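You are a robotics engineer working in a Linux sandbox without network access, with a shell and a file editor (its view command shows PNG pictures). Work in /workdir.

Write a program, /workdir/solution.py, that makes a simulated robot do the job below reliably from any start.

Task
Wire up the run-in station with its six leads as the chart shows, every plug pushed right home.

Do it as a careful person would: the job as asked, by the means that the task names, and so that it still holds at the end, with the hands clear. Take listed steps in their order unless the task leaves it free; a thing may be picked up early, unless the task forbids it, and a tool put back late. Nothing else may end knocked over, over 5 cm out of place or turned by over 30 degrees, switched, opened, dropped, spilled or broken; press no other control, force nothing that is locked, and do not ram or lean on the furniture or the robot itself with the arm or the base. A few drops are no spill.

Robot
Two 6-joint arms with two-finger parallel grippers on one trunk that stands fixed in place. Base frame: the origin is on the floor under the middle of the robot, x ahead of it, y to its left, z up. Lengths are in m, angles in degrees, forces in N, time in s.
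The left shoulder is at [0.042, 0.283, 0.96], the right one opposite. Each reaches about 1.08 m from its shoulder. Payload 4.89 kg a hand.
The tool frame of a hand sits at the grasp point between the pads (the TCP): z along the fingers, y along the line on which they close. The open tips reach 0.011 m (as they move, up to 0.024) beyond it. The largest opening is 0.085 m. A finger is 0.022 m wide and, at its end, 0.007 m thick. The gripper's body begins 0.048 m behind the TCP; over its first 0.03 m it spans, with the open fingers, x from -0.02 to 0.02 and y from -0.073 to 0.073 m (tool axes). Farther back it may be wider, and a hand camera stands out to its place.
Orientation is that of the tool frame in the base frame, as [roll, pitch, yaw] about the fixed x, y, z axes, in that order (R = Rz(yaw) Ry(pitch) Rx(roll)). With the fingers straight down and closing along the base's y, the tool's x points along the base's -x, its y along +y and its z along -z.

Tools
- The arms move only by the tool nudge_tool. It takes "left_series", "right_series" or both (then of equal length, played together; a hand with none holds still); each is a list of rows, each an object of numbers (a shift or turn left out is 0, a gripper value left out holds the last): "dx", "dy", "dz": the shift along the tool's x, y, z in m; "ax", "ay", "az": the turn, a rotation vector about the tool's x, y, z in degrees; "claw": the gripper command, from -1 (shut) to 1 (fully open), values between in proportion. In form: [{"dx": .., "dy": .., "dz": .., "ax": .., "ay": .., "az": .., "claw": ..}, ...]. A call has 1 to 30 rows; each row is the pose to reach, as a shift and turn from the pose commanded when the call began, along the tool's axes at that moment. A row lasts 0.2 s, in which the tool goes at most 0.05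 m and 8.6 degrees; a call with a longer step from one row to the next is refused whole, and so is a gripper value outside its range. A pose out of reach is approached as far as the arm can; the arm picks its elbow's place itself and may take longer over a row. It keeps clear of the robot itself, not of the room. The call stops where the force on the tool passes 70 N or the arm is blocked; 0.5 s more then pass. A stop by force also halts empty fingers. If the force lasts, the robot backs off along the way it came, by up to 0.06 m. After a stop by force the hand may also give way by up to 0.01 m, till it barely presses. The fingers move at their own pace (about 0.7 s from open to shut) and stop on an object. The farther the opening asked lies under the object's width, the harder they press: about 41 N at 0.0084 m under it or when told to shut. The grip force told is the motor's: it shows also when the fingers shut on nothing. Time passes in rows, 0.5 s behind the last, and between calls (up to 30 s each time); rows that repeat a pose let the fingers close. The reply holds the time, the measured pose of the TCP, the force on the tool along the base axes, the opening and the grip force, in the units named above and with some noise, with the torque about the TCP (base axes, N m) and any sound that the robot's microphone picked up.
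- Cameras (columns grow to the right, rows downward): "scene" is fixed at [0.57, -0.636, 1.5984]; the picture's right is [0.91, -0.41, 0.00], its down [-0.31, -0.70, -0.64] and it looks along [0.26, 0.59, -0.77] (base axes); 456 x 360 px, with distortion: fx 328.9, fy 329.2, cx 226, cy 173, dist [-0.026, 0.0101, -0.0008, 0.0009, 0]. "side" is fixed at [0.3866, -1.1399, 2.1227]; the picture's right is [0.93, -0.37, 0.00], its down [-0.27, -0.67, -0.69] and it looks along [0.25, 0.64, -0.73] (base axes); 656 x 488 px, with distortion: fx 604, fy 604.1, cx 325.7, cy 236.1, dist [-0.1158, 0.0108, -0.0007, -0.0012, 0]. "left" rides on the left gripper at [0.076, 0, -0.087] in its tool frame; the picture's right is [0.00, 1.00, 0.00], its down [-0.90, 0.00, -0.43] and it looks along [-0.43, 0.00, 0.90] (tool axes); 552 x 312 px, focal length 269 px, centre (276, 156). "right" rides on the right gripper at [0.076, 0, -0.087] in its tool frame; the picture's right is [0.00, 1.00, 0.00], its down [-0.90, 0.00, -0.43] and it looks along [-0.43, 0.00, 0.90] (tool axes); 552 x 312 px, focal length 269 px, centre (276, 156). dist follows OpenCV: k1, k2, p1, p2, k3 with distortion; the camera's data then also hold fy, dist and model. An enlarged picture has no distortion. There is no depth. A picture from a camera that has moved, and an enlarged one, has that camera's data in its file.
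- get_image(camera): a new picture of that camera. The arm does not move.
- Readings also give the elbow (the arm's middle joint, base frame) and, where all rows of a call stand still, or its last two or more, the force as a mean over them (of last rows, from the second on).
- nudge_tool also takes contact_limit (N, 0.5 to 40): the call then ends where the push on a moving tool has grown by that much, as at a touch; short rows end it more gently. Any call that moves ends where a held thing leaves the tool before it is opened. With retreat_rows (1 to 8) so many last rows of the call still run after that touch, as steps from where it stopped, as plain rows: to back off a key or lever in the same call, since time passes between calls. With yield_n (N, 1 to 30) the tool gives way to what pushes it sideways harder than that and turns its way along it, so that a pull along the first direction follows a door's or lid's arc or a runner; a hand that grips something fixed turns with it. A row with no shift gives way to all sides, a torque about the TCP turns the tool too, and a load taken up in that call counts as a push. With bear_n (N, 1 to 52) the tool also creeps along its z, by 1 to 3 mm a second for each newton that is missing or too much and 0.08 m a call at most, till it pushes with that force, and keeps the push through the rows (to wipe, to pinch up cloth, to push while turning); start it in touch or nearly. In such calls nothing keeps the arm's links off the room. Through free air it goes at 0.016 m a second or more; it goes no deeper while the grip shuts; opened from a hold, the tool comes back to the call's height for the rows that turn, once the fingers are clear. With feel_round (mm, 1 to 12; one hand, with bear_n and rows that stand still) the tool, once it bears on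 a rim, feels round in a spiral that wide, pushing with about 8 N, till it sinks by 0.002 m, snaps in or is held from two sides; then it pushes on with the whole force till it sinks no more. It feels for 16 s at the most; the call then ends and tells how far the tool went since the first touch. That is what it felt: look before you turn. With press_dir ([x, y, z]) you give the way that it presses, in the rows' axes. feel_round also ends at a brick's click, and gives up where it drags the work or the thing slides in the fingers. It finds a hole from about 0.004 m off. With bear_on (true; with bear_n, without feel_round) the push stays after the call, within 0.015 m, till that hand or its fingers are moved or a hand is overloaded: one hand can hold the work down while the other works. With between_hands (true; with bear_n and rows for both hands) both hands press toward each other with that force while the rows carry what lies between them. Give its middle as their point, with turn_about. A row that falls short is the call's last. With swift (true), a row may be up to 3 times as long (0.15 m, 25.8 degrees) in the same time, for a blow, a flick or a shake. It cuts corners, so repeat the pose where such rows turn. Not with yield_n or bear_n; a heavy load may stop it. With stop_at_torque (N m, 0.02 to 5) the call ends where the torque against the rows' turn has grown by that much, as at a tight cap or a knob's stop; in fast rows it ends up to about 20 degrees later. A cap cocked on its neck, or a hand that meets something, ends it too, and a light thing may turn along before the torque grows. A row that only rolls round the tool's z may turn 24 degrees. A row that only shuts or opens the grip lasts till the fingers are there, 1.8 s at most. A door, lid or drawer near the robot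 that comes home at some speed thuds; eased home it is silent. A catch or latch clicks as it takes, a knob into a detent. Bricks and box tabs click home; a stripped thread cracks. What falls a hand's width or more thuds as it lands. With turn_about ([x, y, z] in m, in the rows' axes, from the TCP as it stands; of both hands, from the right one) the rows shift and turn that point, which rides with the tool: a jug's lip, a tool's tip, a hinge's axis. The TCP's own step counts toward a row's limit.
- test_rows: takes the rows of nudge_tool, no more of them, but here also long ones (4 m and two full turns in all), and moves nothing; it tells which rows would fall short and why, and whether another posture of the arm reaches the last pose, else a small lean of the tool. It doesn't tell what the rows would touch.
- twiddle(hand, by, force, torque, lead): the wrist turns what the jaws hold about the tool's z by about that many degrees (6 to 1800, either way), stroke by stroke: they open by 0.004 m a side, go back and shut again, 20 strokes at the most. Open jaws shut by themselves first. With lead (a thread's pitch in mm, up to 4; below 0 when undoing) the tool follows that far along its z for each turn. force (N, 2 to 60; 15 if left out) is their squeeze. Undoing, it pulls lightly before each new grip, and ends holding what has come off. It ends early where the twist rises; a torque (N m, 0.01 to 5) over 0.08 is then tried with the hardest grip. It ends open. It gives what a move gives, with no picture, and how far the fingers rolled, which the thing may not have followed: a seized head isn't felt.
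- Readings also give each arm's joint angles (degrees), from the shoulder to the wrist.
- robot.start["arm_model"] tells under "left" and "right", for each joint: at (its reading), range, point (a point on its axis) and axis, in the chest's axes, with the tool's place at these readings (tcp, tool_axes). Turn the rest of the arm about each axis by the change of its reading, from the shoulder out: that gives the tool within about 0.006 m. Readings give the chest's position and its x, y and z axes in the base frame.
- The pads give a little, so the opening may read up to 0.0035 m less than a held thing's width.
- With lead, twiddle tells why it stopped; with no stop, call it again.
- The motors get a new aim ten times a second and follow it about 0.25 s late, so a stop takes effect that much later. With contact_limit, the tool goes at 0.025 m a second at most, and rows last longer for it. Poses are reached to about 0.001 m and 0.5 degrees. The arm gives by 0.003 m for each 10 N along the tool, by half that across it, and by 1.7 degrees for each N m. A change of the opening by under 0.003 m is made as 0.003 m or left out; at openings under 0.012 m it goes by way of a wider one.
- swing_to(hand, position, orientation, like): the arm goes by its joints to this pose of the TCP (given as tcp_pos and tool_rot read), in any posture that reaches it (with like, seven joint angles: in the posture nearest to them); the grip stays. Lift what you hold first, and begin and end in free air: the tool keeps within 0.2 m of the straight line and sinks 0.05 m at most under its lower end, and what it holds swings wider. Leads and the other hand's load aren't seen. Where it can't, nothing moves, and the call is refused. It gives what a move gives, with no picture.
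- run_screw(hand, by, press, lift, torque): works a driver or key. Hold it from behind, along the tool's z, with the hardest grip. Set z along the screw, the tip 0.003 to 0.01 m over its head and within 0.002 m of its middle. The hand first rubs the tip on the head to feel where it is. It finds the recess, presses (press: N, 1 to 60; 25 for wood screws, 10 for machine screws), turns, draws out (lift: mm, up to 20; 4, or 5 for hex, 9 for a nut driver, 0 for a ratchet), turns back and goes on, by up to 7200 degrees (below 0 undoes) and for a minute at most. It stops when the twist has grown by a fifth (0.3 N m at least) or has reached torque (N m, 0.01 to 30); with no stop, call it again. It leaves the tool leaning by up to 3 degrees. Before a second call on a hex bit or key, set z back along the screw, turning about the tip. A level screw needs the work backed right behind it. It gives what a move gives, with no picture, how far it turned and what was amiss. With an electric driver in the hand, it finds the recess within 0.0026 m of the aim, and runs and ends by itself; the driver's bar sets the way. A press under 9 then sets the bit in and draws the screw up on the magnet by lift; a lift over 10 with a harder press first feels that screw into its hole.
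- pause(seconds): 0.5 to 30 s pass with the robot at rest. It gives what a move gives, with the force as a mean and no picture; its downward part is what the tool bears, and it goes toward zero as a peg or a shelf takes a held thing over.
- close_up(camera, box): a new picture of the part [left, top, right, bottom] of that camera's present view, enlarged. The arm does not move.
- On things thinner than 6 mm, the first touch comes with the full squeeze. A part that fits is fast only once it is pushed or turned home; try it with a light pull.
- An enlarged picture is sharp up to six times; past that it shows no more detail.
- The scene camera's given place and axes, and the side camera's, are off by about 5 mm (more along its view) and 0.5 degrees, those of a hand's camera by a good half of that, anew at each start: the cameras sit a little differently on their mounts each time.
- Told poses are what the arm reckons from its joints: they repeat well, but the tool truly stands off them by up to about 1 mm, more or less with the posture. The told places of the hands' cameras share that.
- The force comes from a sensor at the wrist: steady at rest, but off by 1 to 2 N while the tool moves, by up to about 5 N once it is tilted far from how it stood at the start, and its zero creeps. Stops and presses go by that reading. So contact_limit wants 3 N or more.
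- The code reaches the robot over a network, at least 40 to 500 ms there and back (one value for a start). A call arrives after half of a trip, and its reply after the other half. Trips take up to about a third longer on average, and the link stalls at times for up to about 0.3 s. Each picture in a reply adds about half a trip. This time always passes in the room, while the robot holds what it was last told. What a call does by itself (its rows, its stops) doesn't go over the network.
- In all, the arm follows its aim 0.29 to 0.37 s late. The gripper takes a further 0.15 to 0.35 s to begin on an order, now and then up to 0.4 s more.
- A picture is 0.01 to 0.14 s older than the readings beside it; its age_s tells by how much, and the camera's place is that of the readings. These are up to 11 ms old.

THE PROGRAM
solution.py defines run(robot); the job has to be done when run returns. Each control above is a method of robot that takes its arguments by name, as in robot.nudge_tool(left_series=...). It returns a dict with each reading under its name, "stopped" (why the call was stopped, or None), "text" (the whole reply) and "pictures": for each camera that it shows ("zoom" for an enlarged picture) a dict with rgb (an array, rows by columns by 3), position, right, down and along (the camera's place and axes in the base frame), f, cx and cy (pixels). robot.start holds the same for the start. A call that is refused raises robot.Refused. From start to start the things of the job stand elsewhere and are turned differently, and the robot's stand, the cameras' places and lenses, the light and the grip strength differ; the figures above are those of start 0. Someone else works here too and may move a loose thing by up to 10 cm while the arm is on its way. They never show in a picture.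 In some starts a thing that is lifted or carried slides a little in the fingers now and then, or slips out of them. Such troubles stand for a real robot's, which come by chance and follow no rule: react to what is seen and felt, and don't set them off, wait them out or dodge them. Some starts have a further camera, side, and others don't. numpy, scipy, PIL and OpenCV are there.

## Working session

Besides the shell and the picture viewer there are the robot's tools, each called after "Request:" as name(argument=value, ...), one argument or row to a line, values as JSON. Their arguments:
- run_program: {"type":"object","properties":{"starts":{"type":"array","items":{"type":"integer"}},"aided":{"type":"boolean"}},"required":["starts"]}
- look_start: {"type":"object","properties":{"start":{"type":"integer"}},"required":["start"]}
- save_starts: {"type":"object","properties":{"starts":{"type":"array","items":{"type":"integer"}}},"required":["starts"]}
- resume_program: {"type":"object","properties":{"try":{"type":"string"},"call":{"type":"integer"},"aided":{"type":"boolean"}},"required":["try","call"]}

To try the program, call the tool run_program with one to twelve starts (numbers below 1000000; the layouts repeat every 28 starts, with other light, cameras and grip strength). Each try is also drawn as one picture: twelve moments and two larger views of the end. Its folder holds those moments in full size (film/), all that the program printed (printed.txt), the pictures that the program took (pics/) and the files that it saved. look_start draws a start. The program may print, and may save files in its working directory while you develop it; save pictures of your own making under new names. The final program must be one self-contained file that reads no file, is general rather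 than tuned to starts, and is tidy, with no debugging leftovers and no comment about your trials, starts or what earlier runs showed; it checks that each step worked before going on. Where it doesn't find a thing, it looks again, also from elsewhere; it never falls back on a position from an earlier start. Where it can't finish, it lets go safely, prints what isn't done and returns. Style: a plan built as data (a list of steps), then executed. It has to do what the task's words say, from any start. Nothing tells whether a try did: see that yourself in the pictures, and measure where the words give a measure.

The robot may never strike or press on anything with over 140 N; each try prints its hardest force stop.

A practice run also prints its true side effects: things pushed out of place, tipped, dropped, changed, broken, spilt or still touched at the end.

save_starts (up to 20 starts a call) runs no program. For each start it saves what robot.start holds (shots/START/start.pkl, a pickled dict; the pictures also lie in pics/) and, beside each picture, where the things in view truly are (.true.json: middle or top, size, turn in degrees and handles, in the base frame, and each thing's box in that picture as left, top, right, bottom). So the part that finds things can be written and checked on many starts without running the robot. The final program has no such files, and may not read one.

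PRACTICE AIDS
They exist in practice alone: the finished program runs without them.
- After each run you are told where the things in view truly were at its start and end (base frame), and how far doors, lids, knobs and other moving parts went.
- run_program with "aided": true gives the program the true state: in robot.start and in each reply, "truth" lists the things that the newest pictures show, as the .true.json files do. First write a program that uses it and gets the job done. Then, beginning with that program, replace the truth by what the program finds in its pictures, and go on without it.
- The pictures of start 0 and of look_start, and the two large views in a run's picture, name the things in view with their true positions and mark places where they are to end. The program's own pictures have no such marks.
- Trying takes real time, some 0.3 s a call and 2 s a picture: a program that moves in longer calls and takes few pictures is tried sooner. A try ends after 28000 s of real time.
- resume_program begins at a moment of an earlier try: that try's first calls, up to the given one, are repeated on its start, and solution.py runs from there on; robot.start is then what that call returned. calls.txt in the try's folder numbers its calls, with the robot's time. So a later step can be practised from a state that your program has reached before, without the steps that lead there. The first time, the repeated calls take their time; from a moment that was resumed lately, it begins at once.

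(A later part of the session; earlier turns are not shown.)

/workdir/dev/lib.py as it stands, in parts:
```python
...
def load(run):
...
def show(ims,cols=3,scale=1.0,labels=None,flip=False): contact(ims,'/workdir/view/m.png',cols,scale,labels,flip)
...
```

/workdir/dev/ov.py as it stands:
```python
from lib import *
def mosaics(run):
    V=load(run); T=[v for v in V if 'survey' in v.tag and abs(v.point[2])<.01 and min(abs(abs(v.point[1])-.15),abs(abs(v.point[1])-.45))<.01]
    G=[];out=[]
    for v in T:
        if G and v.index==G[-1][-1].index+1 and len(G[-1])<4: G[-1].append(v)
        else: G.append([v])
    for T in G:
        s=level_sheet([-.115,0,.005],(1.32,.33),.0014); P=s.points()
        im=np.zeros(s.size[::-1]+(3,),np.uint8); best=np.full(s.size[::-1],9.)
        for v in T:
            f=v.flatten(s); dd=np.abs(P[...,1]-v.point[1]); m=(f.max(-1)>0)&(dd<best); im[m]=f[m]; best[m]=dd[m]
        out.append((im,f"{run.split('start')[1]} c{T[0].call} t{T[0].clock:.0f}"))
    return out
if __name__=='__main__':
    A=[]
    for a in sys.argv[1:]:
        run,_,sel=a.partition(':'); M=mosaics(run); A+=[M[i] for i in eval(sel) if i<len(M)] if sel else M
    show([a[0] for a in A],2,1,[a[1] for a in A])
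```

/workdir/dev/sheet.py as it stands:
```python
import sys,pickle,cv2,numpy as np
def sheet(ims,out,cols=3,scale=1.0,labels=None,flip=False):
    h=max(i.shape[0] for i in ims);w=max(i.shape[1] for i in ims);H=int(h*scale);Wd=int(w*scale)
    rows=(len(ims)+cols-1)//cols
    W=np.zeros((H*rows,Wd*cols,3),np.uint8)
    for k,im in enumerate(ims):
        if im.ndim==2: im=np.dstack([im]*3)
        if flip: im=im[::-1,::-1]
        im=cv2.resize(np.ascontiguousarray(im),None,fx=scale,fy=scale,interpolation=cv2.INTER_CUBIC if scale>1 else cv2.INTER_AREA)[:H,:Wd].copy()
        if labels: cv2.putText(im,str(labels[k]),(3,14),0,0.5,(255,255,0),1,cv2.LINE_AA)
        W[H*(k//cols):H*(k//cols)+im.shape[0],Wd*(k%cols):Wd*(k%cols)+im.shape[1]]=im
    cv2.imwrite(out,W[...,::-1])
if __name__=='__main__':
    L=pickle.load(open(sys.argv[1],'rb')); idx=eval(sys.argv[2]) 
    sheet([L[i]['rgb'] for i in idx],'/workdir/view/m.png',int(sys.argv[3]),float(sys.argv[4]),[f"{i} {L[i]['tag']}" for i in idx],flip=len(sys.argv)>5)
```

View /workdir/view/m.png

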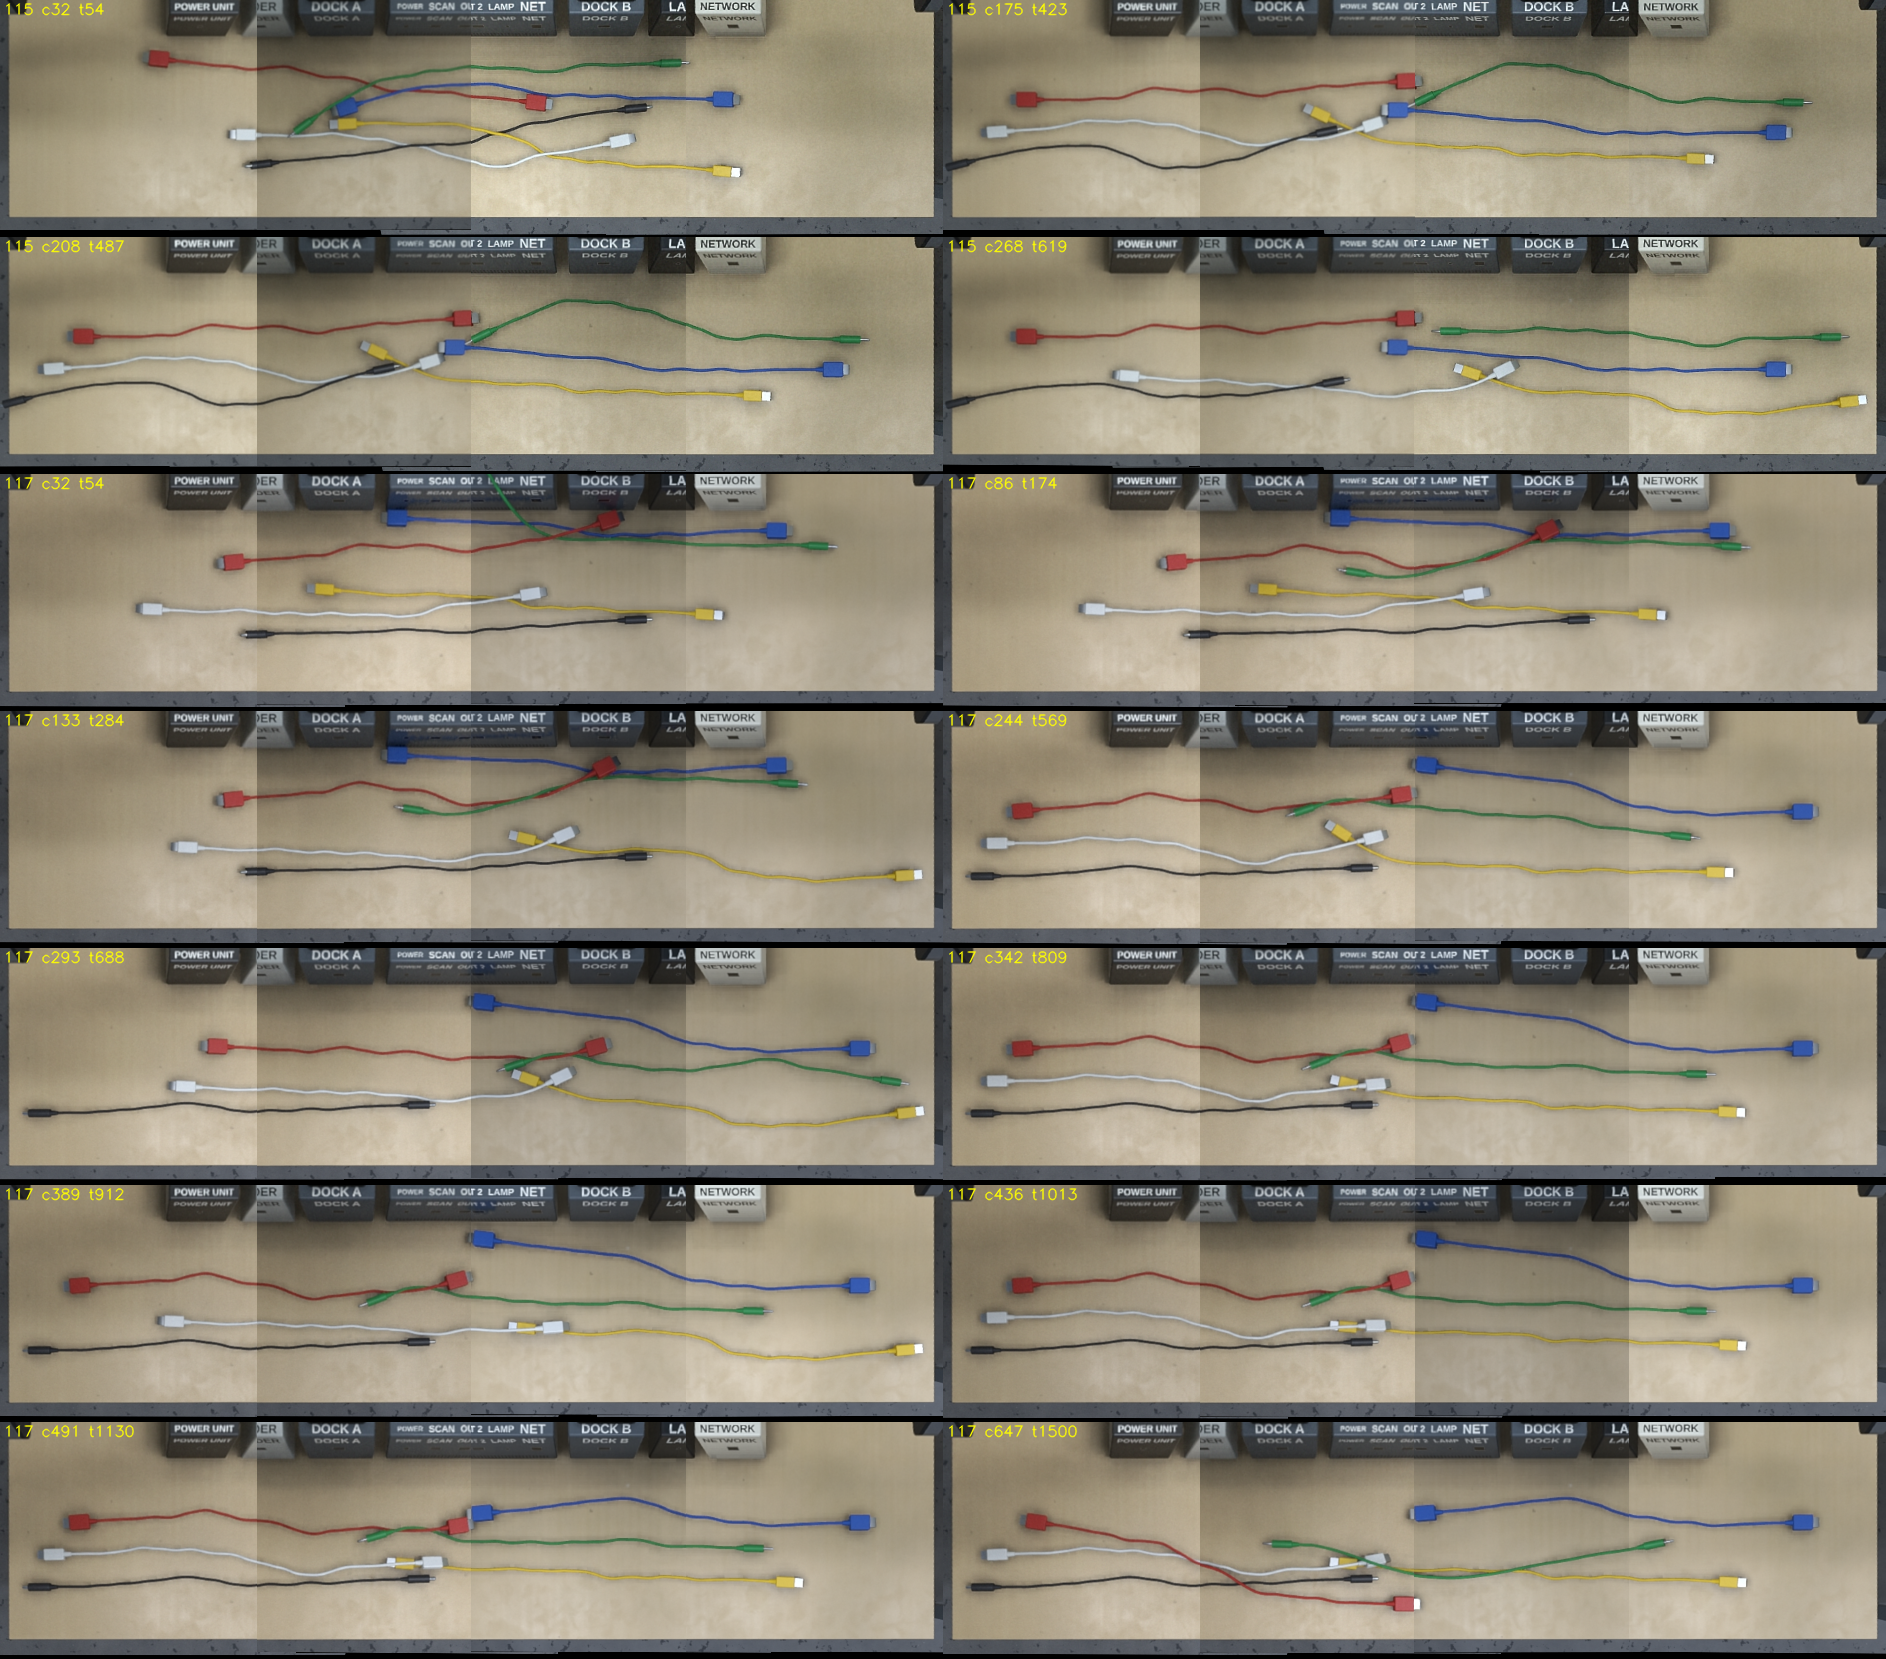

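```bash
cd /workdir/dev && python ov.py 021_start117:"[-3,-2,-1]" 021_start118:"[0,1,2,3,4,5,-3,-2,-1]" && awk '$1>=1140' ../runs/021_start117/moves.txt | cut -c1-200;  awk '$1>=1135' ../runs/021_start117/notes.txt | cut -c1-200; echo; awk '$1>=490 && $1<=560' ../runs/021_start118/notes.txt | grep -v survey | cut -c1-150
```

```text
1140 2614.6 l let_go<insert [-28.1 284.7 135.7] [ 0.2 -9.9 -0.5] F [-0.2  0.  -0.3] g 20.9 0.0
1141 2617.2 l travel<look [-179.8  290.1  140.5] [55.4 -0.1 -0. ] F [-0.5 -0.3  0.1] g 84.7 0.0
1143 2621.7 l travel<look [-183.6  306.4  141.5] [-55.4   0.3  -0.2] F [-0.4 -0.5  0.1] g 84.7 0.0
1145 2626.9 l travel<hover [-174.2  290.6  105.4] [ 87.8 -10.2  -0.3] F [-0.3 -0.4  0.3] g 16.1 0.1
1146 2628.8 l hover<pick_up [-175.5  290.1   55.7] [ 87.7 -10.    0.2] F [-0.3 -0.3  0. ] g 16.1 0.2
1148 2630.9 l touch_down<pick_up [-174.5  288.6   41. ] [ 87.7 -10.    0.2] F [-0.6 -0.1  0.4] g 16.1 0.1
1149 2633.9 l touch_down<pick_up [-174.7  288.6   25.7] [87.8 -9.8 -0.4] F [-1.  -0.5  1.1] g 16.1 0.0 stopped in row 11 (left hand): the force on the tool changed by as much as was asked; the 
1150 2635.3 l shut<pick_up [-174.7  288.8   26.5] [87.8 -9.8 -0.4] F [-0.6 -0.2  0.5] g 16.1 0.0
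1151 2637.6 l set_gap<shut [-174.7  288.8   26.4] [87.8 -9.8 -0.5] F [-0.8 -0.2  0.3] g 12.1 42.0
1152 2641.7 l carry<carry_to [-174.8  288.4  100.4] [87.8 -9.8 -0.4] F [-0.7 -0.5 -0.7] g 12.1 41.9
1153 2647.0 l carry<carry_to [-116.8  365.5   99.7] [14.6 -9.8 -0.7] F [ 0.2 -5.  -0.7] g 12.1 41.4 stopped in row 11 (left hand): the force on the tool changed by as much as was asked; the 
1154 2648.3 l recover<attempt [-116.8  365.4   99.8] [14.6 -9.8 -0.7] F [ 0.3 -4.9 -0.6] g 12.1 41.5
1155 2651.9 l touch_down<lay_down [-117.   366.    40.1] [14.5 -9.8 -0.6] F [-0.3 -3.3  0. ] g 12.1 41.5
1156 2654.8 l touch_down<lay_down [-117.   365.3   26.4] [14.5 -9.8 -0.6] F [-0.  -3.5  0.4] g 12.1 41.5 stopped in row 10 (left hand): the force on the tool changed by as much as was asked; the 
1157 2656.1 l lay_down<recover [-117.2  365.6   27.2] [14.5 -9.8 -0.6] F [-0.1 -3.3  0.2] g 12.1 41.9
1158 2658.0 l set_gap<let_go [-116.6  366.8   27.1] [14.6 -9.8 -0.6] F [-0.7 -1.2  0.2] g 18.0 1.2
1159 2660.2 l let_go<lay_down [-122.3  365.5  106.4] [14.6 -9.9 -0.7] F [-0.4 -3.  -0.2] g 18.5 2.5
1160 2662.9 l park<attempt [-357.8  498.9  400.4] [ 0.1 -0.2  0.1] F [-0.8 -0.2 -0.4] g 17.2 0.1 heard: thud
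1135 v283 captive True
1136 v283 pressed 26 4.8 [-3.3 -1.   0.2] 1
1137 v283 pressed 18 5.0 [-0.4 -0.1 -0.6] 1
1138 v283 seated [-6.2  0.3 23.3] [-2.  -0.3 -0.3]
1140 v283 STEP connect POWER UNIT 2614.6
1144 v285 examined black [-174.7  296.2    8.4] [87.6 -1.7  0. ] True 0.15
1144 v285 crowding 0.0 0.0 2.6
1147 v286 hover black [-1.4 -0.3 -0.   0.   0.  -0.1] 0.09
1149 v286 touch 0.2
1151 v286 closed 12.1 42.0
1153 v286 SETBACK the lead could not be carried all the way

492 v136 hover black [-0.  -0.3 -0.  -0.   0.   0.1] 0.16
494 v136 touch -0.0
496 v136 closed 11.9 36.1
499 v137 in hand black [ 0.8  0.1  0.3 -0.   3.   0. ] 0.18 [-2.6  0.  21.6] -9.9
501 v138 socket DRIVER POWER [ 0.  -0.2  0.4]
504 v138 entered 4.3 [-4.7 -0.3 -0.4] 2
505 v138 pressed 26 1.7 [ 1.9  0.  -0.5] 1
506 v138 pressed 18 1.4 [ 0.1 -0.2 -0.6] 1
507 v138 seated [-1.5  0.9 20.9] [ 1.6 -0.7 -0.8]
509 v138 STEP connect DRIVER SCAN 1078.6
513 v140 examined white [-142.4   41.9    7.1] [-96.8   2.2   1.1] True 0.12
513 v140 crowding 0.0 0.0 2.4
516 v141 hover white [ 0.4 -0.2 -0.  -0.   0.  -0.4] 0.24
518 v141 touch -0.1
520 v141 closed 15.8 36.0
523 v142 in hand white [-1.1 -0.7 -0.4 -2.  19.1 -0.2] 0.34 [-3.6 -0.  22.3] -10.1
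525 v143 socket DRIVER SCAN None
528 v143 entered 0.2 [-8.8 -0.1 -0.1] 3
531 v143 captive False
532 v143 felt 4.4 [-4.6  0.4 -2.6] [-2.2 -0.2  0.1] 3
533 v143 pressed 26 7.4 [-1.1  0.4  1.2] 0
534 v143 pressed 46 -0.4 [-38.5   3.6   1.9] 0
538 v143 seated [-5.   0.7 14.8] [ 3.2  0.1 -6.3]
540 v143 captive True
542 v143 STEP check DRIVER SCAN 1151.7
544 v144 standing out DRIVER SCAN [-7.6  0.9 -0. ] 0.11
548 v144 from behind DRIVER SCAN 0.0
559 v148 STEP haul READER 1182.8
```

View /workdir/view/m.png

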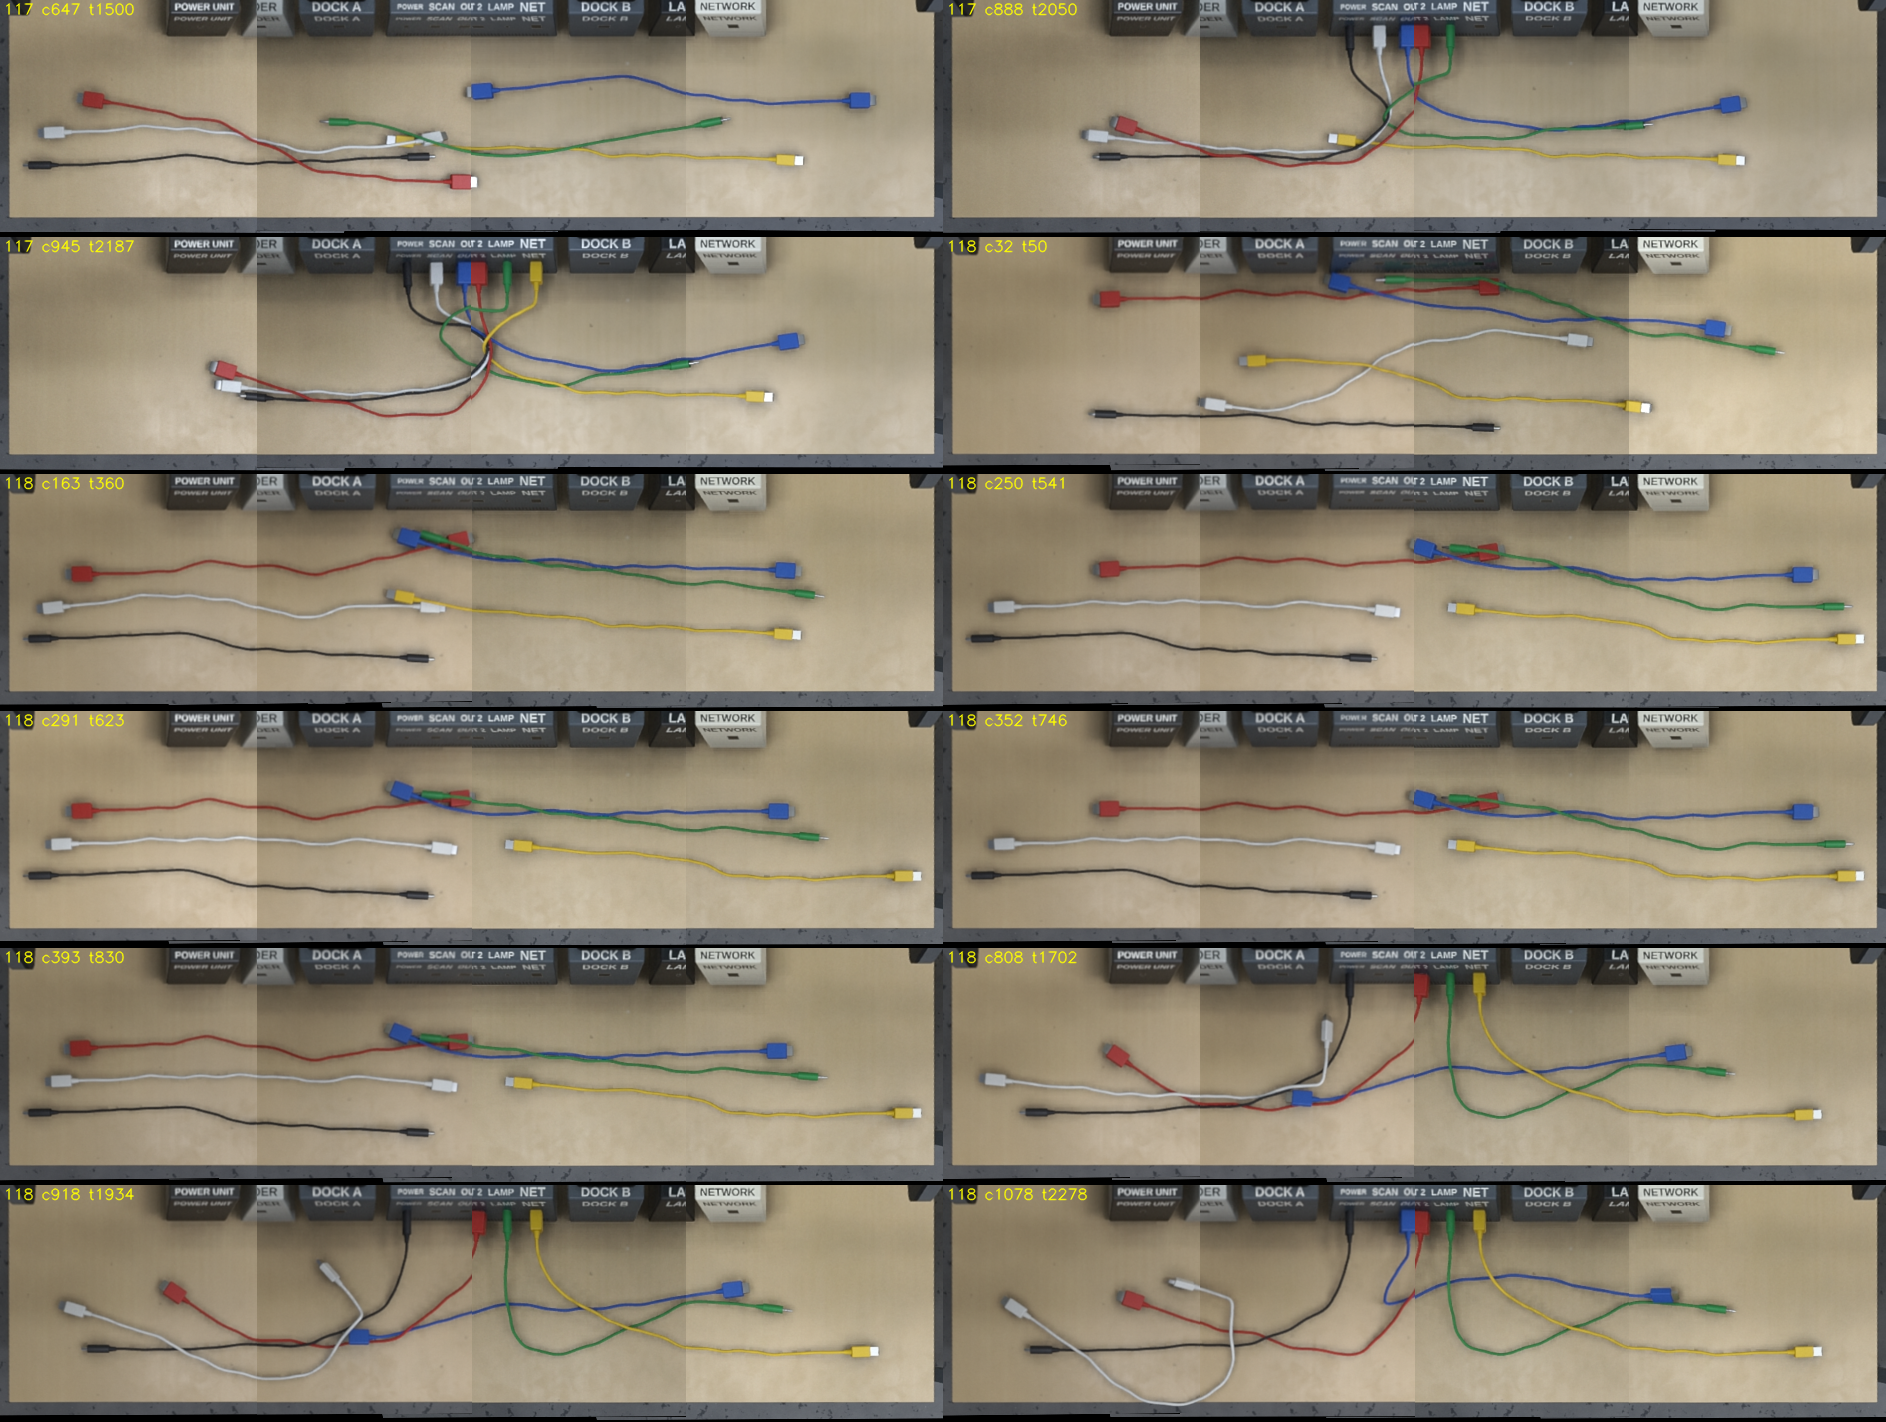

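```bash
cd /workdir/dev && awk '$1>=808 && $1<=1078' ../runs/021_start118/notes.txt | grep -E "examined white|move aside white|closed|crowding" | cut -c1-130 | head -48; python - <<'E'
from lib import *
V=load('021_start118')
ims=[V[i].rgb for i in (141,142,143)]
V2=load('021_start113')
ims+=[v.rgb for v in V2 if 'check_hold' in v.tag][1:2]+[v.rgb for v in V2 if 'standing' in v.tag][:1]
ims+=[v.rgb for v in V if 'examine' in v.tag and 860<v.call<900][:1]
show(ims,3,1,None,True)
E
grep -B12 -A3 "from behind" ../runs/021_start113/notes.txt | cut -c1-140
```

```text
819 v216 examined white [-68.5 122.7  10.8] [-1.7  2.4 51.2] True 0.1
819 v216 crowding 0.0 0.0 1.7
828 v218 closed 8.6 35.4
828 v218 move aside white [-68.9 122.7  10.7] [-80.  152.7   4.5] -2.0 [-51.2  55. ]
839 v220 examined white [-80.3 144.9  10.3] [ 2.6  0.3 66.8] True 0.1
839 v220 crowding 0.0 0.0 1.2
848 v222 closed 8.6 36.2
848 v222 move aside white [-80.6 144.9  10.3] [-80.  114.9   4.5] 3.0 [-55.  55.]
859 v224 examined white [-78.6 111.5  12. ] [ 2.4  8.6 56.8] True 0.11
859 v224 crowding 29.25 18.0 2.9
868 v226 closed 8.6 35.9
868 v226 move aside white [-79.2 111.6  12.3] [-80.   71.6   4.5] 4.0 [-55.  55.]
879 v228 examined white [-75.4  62.3  10.8] [ 3.7  4.2 69.9] True 0.11
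879 v228 crowding 0.0 0.0 1.8
888 v230 closed 8.6 36.5
888 v230 move aside white [-75.5  62.3  10.9] [-80.  182.3   4.5] 3.0 [-55.  55.]
899 v232 examined white [-77.  169.6  11.1] [32.5 -0.5 73.2] True 0.12
899 v232 crowding 0.0 0.0 2.1
908 v234 closed 8.6 36.2
908 v234 move aside white [-77.4 169.4  11. ] [-80.  209.4   4.5] 32.0 [-55.  55.]
939 v242 closed 10.8 35.4
951 v244 crowding 0.0 0.0 0.6
958 v245 closed 20.9 35.6
979 v249 examined white [-71.7 192.4  10.3] [46.6 -0.2 69.6] True 0.1
979 v249 crowding 0.0 0.0 1.2
988 v251 closed 8.6 36.3
988 v251 move aside white [-72.3 192.1  10.7] [-95.  232.1   4.5] 47.0 [-55.  55.]
999 v253 examined white [-90.5 227.   10.3] [48.9  0.5 61.7] True 0.11
999 v253 crowding 0.0 0.0 1.1
1008 v255 closed 8.6 36.2
1008 v255 move aside white [-90.3 226.9   9.9] [-105.   256.9    4.5] 49.0 [-55.  55.]
1019 v257 examined white [-99.5 251.1   9.1] [54.6 -0.  60.9] True 0.11
1019 v257 crowding 0.0 0.0 -0.1
1028 v259 closed 8.6 36.0
1028 v259 move aside white [-100.4  250.8   10. ] [-95.  280.8   4.5] 54.0 [-55.  55.]
1039 v261 examined white [-88.7 274.8   9.7] [60.8  0.8 60.8] True 0.11
1039 v261 crowding 0.0 0.0 0.5
1048 v263 closed 8.6 35.5
1048 v263 move aside white [-89.  274.7  10. ] [-85.  304.7   4.5] 61.0 [-55.  55.]
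1059 v265 examined white [-78.9 298.9   9.7] [66.8  0.3 61.7] True 0.11
1059 v265 crowding 0.0 0.0 0.6
1068 v267 closed 8.6 35.9
1068 v267 move aside white [-79.1 298.7   9.9] [-95.  328.7   4.5] 67.0 [-55.  55.]
411 v109 hover green [-0.6 -0.5  0.   0.  -0.   0.1] 0.08
413 v109 touch 0.3
415 v109 closed 10.9 37.0
418 v110 in hand green [ 1.1  0.2  0.2  0.  -3.2 -0.2] 0.09 [-3.5  0.  22.3] -10.0
420 v111 socket DRIVER LAMP [0.  0.4 0. ]
423 v111 entered 10.0 [-4.   0.2  0.1] 1
424 v111 pressed 26 6.1 [-1.9 -1.5  0.2] 0
425 v111 pressed 46 -0.7 [-37.2  -7.2   2.5] 0
429 v111 seated [-0.8 -0.3 20.1] [ 3.3 -0.  -1.7]
431 v111 captive True
433 v111 STEP check DRIVER LAMP 1072.8
435 v112 standing out DRIVER LAMP [-2.9 -0.3  0. ] 0.07
439 v112 from behind DRIVER LAMP 7.3
440 v112 pressed 26 3.7 [-1.3 -0.8 -0.7] 1
441 v112 pressed 18 3.8 [-0.7 -0.6 -0.4] 1
446 v113 standing out DRIVER LAMP [0.5 0.2 0. ] 0.07
```

View /workdir/view/m.png

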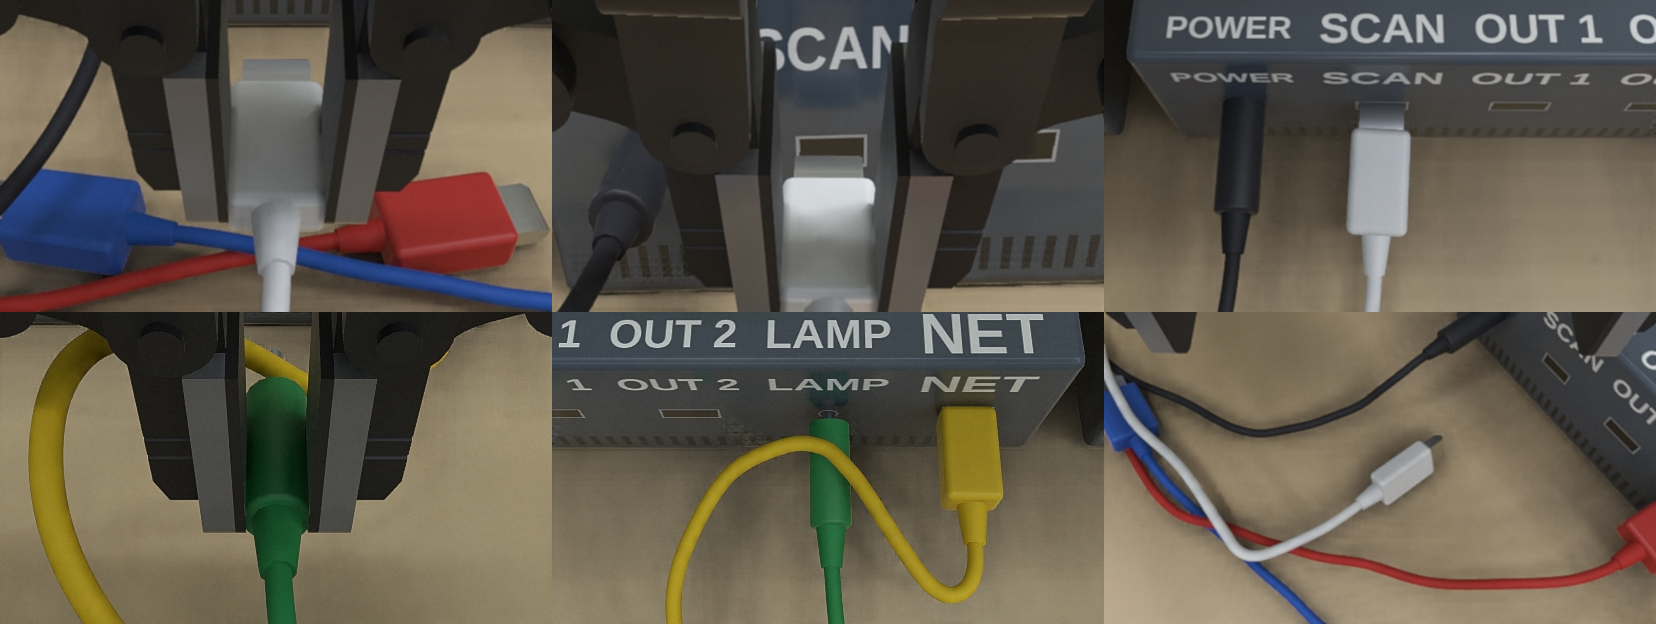

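```bash
cd /workdir; wc -l src/*.py; cat build.sh; cat dev/hook.py; cat src/1_model.py
```

```text
  265 src/1_model.py
  189 src/2_station.py
  247 src/3_plugs.py
  188 src/4_hands.py
   59 src/5_setup.py
  197 src/6_leads.py
  470 src/7_moves.py
  174 src/8_plan.py
 1789 total
#!/bin/sh
cd /workdir && cat src/*.py dev/hook.py "$@" > solution.py && python -m py_compile solution.py && rm -rf __pycache__


# ---- development logging (not part of the final program)
import pickle as _pickle, sys as _sys, time as _time
_LOG = open('views.pkl', 'wb')
_picture = Hand.picture
def _logged(self, point=None, zoom=1.0):
    view = _picture(self, point, zoom)
    f = _sys._getframe(1); names = []
    while f is not None and len(names) < 3: names.append(f.f_code.co_name); f = f.f_back
    truth = [dict(t, pose=inverse(self.station) @ frame(t['centre'], turn(t['yaw'] + 90))) for t in self.cell.reply.get('truth') or [] if 'plug' in t['name']]
    d = dict(view.__dict__, rgb=cv2.imencode('.png', view.rgb)[1], tag='<'.join(names), side=self.side, truth=truth, point=point,
             station=self.station, mount=self.mount, clock=self.cell.reply['clock'], plugged=[s.name for s in self.cell.plugged], call=_N[0])
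    _pickle.dump(d, _LOG); _LOG.flush(); view.index = _N[1]; _N[1] += 1
    return view
Hand.picture = _logged
_N = [0, 0]
_call = Cell.call
_CALLS = open('moves.txt', 'w')
def _counted(self, tool, **a):
    r = _call(self, tool, **a); _N[0] += 1
    if tool not in ('close_up', 'get_image'):
        h = self.both[int('right_series' in a)]; p = h.pose
        f = _sys._getframe(1); names = []
        while f is not None and len(names) < 2:
            if f.f_code.co_name not in ('nudge', 'move', 'shift'): names.append(f.f_code.co_name)
            f = f.f_back
        extra = [l[:90] for l in r['text'].split('\n') if not l.startswith(('left', 'right', 'chest', 'clock'))]
        print(_N[0], r['clock'], h.side[0], '<'.join(names), np.round(p[:3, 3] * 1e3, 1), np.round(angles(p @ inverse(frame(rotation=fingers_down()))), 1), 'F', np.round(h.force, 1), 'g', round(h.gap * 1e3, 1), h.reading('gripper_force'), *extra, file=_CALLS, flush=True)
    return r
Cell.call = _counted
np.set_printoptions(precision=1, suppress=True, linewidth=200)
_NOTES = open('notes.txt', 'w')
def note(*a): print(_N[0], f'v{_N[1]}', *a, file=_NOTES, flush=True)
_STAT = Counter()
_note = note
def note(*a):
    _note(*a); _STAT[a[0]] += 1
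    if a[0] == 'SETBACK': _STAT['why'] = (_STAT['why'] or []) + [str(a[1])[:34]]
_make_plan = make_plan
_CELL = []
def make_plan(cell):
    _CELL[:] = [cell]; _STAT['rounds'] += 1
    if _STAT['SETBACK'] >= 10 or cell.reply['clock'] > 2600 or _STAT['rounds'] > 20: return []
    return _make_plan(cell)
_run = run
def run(robot):
    _run(robot)
    cell = _CELL[0]
    print('t', round(cell.reply['clock']), 'snaps', cell.snaps, {k: _STAT[k] for k in ('rake', 'move aside', 'felt', 'brushed', 'from behind', 'SETBACK') if _STAT[k]})
"""Wire up the run-in station: six leads, twelve plugs, each pushed right home.

All work is planned in the station's frame: the origin lies on the table under
the middle of the driver's front, x points into the units, y to the left, z up.
A plug's frame lies in the middle of its body, with x toward its tip.
Lengths are in m, angles in degrees, forces in N.
"""
from collections import Counter, namedtuple
from functools import lru_cache
from itertools import islice, product

import cv2
import numpy as np
from scipy.optimize import least_squares
from scipy.spatial.transform import Rotation

MM = 0.001

# ---------------------------------------------------------------- the station

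Unit = namedtuple("Unit", "y width depth colour")
Shape = namedtuple("Shape", "length width height tip tip_width tip_height round")
Socket = namedtuple("Socket", "name lead y pale")

UNITS = {
    "POWER UNIT": Unit(0.385, 0.086, 0.130, (50, 50, 52)),
    "READER": Unit(0.285, 0.074, 0.100, (190, 192, 195)),
    "DOCK A": Unit(0.183, 0.090, 0.180, (80, 90, 105)),
    "DRIVER": Unit(0.0, 0.236, 0.090, (85, 95, 110)),
    "DOCK B": Unit(-0.183, 0.090, 0.180, (80, 90, 105)),
    "LAMP": Unit(-0.280, 0.064, 0.070, (45, 45, 48)),
    "NETWORK": Unit(-0.372, 0.080, 0.070, (215, 210, 195)),
}
# The wiring chart, in the order of the driver's sockets: socket, lead, unit.
CHART = [
    ("POWER", "black", "POWER UNIT"),
    ("SCAN", "white", "READER"),
    ("OUT 1", "blue", "DOCK B"),
    ("OUT 2", "red", "DOCK A"),
    ("LAMP", "green", "LAMP"),
    ("NET", "yellow", "NETWORK"),
]
SHAPES = {
    "black": Shape(0.030, 0.0115, 0.0115, 0.009, 0.0055, 0.0055, True),
    "white": Shape(0.027, 0.016, 0.009, 0.009, 0.012, 0.0045, False),
    "blue": Shape(0.027, 0.021, 0.011, 0.009, 0.014, 0.0045, False),
    "red": Shape(0.027, 0.021, 0.011, 0.009, 0.014, 0.0045, False),
    "green": Shape(0.028, 0.0105, 0.0105, 0.014, 0.0035, 0.0035, True),
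    "yellow": Shape(0.025, 0.0145, 0.012, 0.013, 0.0117, 0.008, False),
}
TABLE_HEIGHT = 0.74
UNIT_HEIGHT = 0.066
SOCKET_HEIGHT = 0.034
SOCKET_PITCH = 0.038
RELIEF = 0.010          # the cone between a plug's body and its cable
CABLE = 0.004
LEAD_LENGTH = 0.53      # from the middle of one plug to that of the other
SPAN = 0.43             # how far apart a lead's plugs may be while it stays slack
TABLE_EDGE = -0.255
TABLE_END = 0.647
LAMP_TOWER = (0.017, UNITS["LAMP"].y - 0.019, UNIT_HEIGHT), (0.058, UNITS["LAMP"].y + 0.019, 0.160)

DRIVER_SOCKETS = [Socket("DRIVER " + name, lead, (2.5 - i) * SOCKET_PITCH, False)
                  for i, (name, lead, _) in enumerate(CHART)]
UNIT_SOCKETS = [Socket(unit, lead, UNITS[unit].y, min(UNITS[unit].colour) > 128)
                for _, lead, unit in CHART]
SOCKETS = DRIVER_SOCKETS + UNIT_SOCKETS


class Setback(Exception):
    """A step did not work out; the robot looks again and plans anew."""


# ------------------------------------------------------------------- geometry

def frame(position=(0, 0, 0), rotation=None):
    pose = np.eye(4)
    pose[:3, 3] = position
    if rotation is not None:
        pose[:3, :3] = rotation
    return pose


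def turn(yaw=0.0, pitch=0.0, roll=0.0):
    return Rotation.from_euler("xyz", [roll, pitch, yaw], degrees=True).as_matrix()


def angles(pose):
    """Yaw, pitch and roll of a pose."""
    return Rotation.from_matrix(pose[:3, :3]).as_euler("xyz", degrees=True)[::-1]


def inverse(pose):
    return frame(-pose[:3, :3].T @ pose[:3, 3], pose[:3, :3].T)


def transform(pose, points):
    return np.asarray(points, float) @ pose[:3, :3].T + pose[:3, 3]


def shifted(pose, shift):
    return frame(shift) @ pose


def apart(one, other):
    return np.linalg.norm(one[:3, 3] - other[:3, 3])


def levelled(pose):
    return frame(pose[:3, 3], turn(angles(pose)[0]))


def twist(vector):
    """The pose for a shift and a rotation vector in degrees."""
    return frame(vector[:3], Rotation.from_rotvec(vector[3:], degrees=True).as_matrix())


def between(start, goal):
    """Shift and rotation vector that lead from start to goal, in start's axes."""
    step = inverse(start) @ goal
    return np.r_[step[:3, 3], Rotation.from_matrix(step[:3, :3]).as_rotvec(degrees=True)]


def course(start, goal, stride, swing):
    """Evenly spaced poses after start, up to goal."""
    step = between(start, goal)
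    count = max(1, int(np.ceil(max(np.linalg.norm(step[:3]) / stride, np.linalg.norm(step[3:]) / swing))))
    return [start @ twist(step * (i + 1) / count) for i in range(count)]


def fingers_down(yaw=0.0, tilt=0.0, lean=0.0):
    """A tool facing along yaw, tilted back toward its camera and leaning to the right."""
    return turn(yaw) @ turn(roll=lean) @ turn(pitch=180 - tilt)


def ramp(value, low, high):
    return np.clip((value - low) / (high - low), 0, 1)


def mouth(socket):
    return np.array([0, socket.y, SOCKET_HEIGHT])


def seated(socket):
    """The pose of a plug that is home in this socket."""
    return frame(mouth(socket) - [SHAPES[socket.lead].length / 2, 0, 0])


def partner(socket):
    """The socket at the other end of the same lead."""
    return next(other for other in SOCKETS if other.lead == socket.lead and other != socket)


def outward(socket):
    """The way along y (1 or -1) in which a socket's lead runs from the driver to its unit."""
    return np.sign(partner(socket).y - socket.y) * (1 if socket in DRIVER_SOCKETS else -1)


def prism(front, back, width, height, is_round, taper=1.0):
    """Corner points of a box, cylinder or cone along x."""
    if is_round:
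        around = np.linspace(0, 2 * np.pi, 20, endpoint=False)
        ring = np.c_[np.cos(around), np.sin(around)]
    else:
        ring = np.array(list(product((-1, 1), repeat=2)))
    ring = ring * [width / 2, height / 2]
    return np.vstack([np.c_[np.full(len(ring), x), ring * scale] for x, scale in ((front, 1), (back, taper))])


@lru_cache(None)
def plug_parts(lead):
    """Body, relief and tip of a plug, as convex point sets in its frame."""
    shape = SHAPES[lead]
    half = shape.length / 2
    return (prism(half, -half, shape.width, shape.height, shape.round),
            prism(-half, -half - RELIEF, 0.0075, 0.0075, True, 0.7),
            prism(half + shape.tip, half, shape.tip_width, shape.tip_height, shape.round))


# -------------------------------------------------------------- the hand's body

CAMERA = frame([0.076, 0, -0.087], turn(pitch=-25.55) @ turn(yaw=90))
FOCAL = 269.0
PICTURE = np.array([552, 312])
FULL_GAP = 0.085
PAD_WIDTH = 0.022
PAD_THICKNESS = 0.0065


def fingertip(gap):
    """How far the fingertips stand out beyond the TCP at an opening."""
    return np.sqrt(0.055 ** 2 - (gap / 2 - 0.0075) ** 2) - 0.031


@lru_cache(64)
def hand_surface(gap):
    """Points on the outside of the gripper and its camera, in the tool frame."""
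    tip, half = fingertip(gap) / MM, gap / 2 / MM
    elbow_z, elbow_y = -62 - half * 2 / 3, 61 + half * 0.4
    knuckle = half + 28
    # Tapered blocks in mm: z from and to, x from and to, half width at either z.
    blocks = [(tip, tip - 38, -11, 11, half + 6.5, half + 6.5),
              (tip - 6.5, tip - 39, -7.5, 7.5, half + 12.5, half + 12.5),
              (tip - 37, tip - 46, -13.5, 13.5, half + 13, knuckle),
              (tip - 42, tip - 46, -17.5, 17.5, knuckle - 6, knuckle),
              (tip - 46, elbow_z, -17.5, 17.5, knuckle, elbow_y),
              (elbow_z, -100, -20, 20, elbow_y, 50),
              (-100, -200, -38, 38, 20, 20),
              (-100, -200, -25, 25, 38, 38),
              (-83, -120, -57, -33, 15, 15),
              (-83, -120, 30, 92, 25, 25)]
    points = []
    for z0, z1, x0, x1, y0, y1 in blocks:
        grid = np.stack(np.meshgrid(*(np.linspace(0, 1, int(size / 7) + 2)
                                      for size in (x1 - x0, 2 * max(y0, y1), z0 - z1))), -1).reshape(-1, 3)
        a, b, c = grid[(np.abs(grid - 0.5) > 0.499).any(1)].T
        points.append(np.c_[x0 + a * (x1 - x0), (2 * b - 1) * (y0 + c * (y1 - y0)), z0 + c * (z1 - z0)])
    return np.vstack(points) * MM


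def obstacles(plugged):
    """Boxes (low corner, high corner) for the units, the chart behind them and the plugs that are in."""
    boxes = [((0, u.y - u.width / 2, 0), (u.depth, u.y + u.width / 2, UNIT_HEIGHT)) for u in UNITS.values()]
    boxes += [((0.012, y - 0.043, 0), (0.18, y + 0.043, 0.080)) for y in (UNITS["DOCK A"].y, UNITS["DOCK B"].y)]
    boxes.append(LAMP_TOWER)
    boxes.append(((0.15, -0.7, 0), (0.6, 0.7, 0.30)))
    for socket in plugged:
        shape = SHAPES[socket.lead]
        size = np.array([shape.length, shape.width / 2, shape.height / 2])
        boxes.append((mouth(socket) - size, mouth(socket) + size * [0, 1, 1]))
        boxes.append((mouth(socket) - [shape.length + 0.02, 0.003, 0.005], mouth(socket) + [0, 0.003, 0.003]))
    return np.array(boxes, float)


def clearance(pose, gap, boxes, most=0.03):
    """The least distance between the hand and the boxes (below zero where they overlap)."""
    points = transform(pose, hand_surface(round(float(gap), 3)))
    least = most
    near = ((boxes[:, 0] < points.max(0) + most) & (boxes[:, 1] > points.min(0) - most)).all(1)
    for low, high in boxes[near]:
        out = np.maximum(low - points, points - high)
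        least = min(least, (np.linalg.norm(np.maximum(out, 0), axis=1) + np.minimum(out.max(1), 0)).min())
    return least


def lowest(pose, gap):
    """The height of the hand's lowest point."""
    return (hand_surface(round(float(gap), 3)) @ pose[2, :3]).min() + pose[2, 3]


def spare_reach(side, pose):
    """How much farther an arm could stretch with its tool at this pose of the base frame."""
    sign = 1 if side == "left" else -1
    axis = pose[:3, 2]
    wrist = pose[:3, 3] - 0.2421 * axis - [0.06, 0.42 * sign, 0.96]
    radius = np.hypot(*wrist[:2])
    if radius < 0.25:
        return -1.0
    bearing = np.arctan2(wrist[1], wrist[0]) + sign * np.arcsin(0.1333 / radius)
    normal = np.array([-np.sin(bearing), np.cos(bearing), 0])
    link = np.cross(normal, axis)
    link /= -np.linalg.norm(link)
    if abs(np.degrees(np.arctan2(link @ pose[:3, 1], -link @ pose[:3, 0]))) > 168:
        return -1.0
    return 0.817 - np.linalg.norm(wrist + sign * 0.1333 * normal - 0.0997 * link)
```

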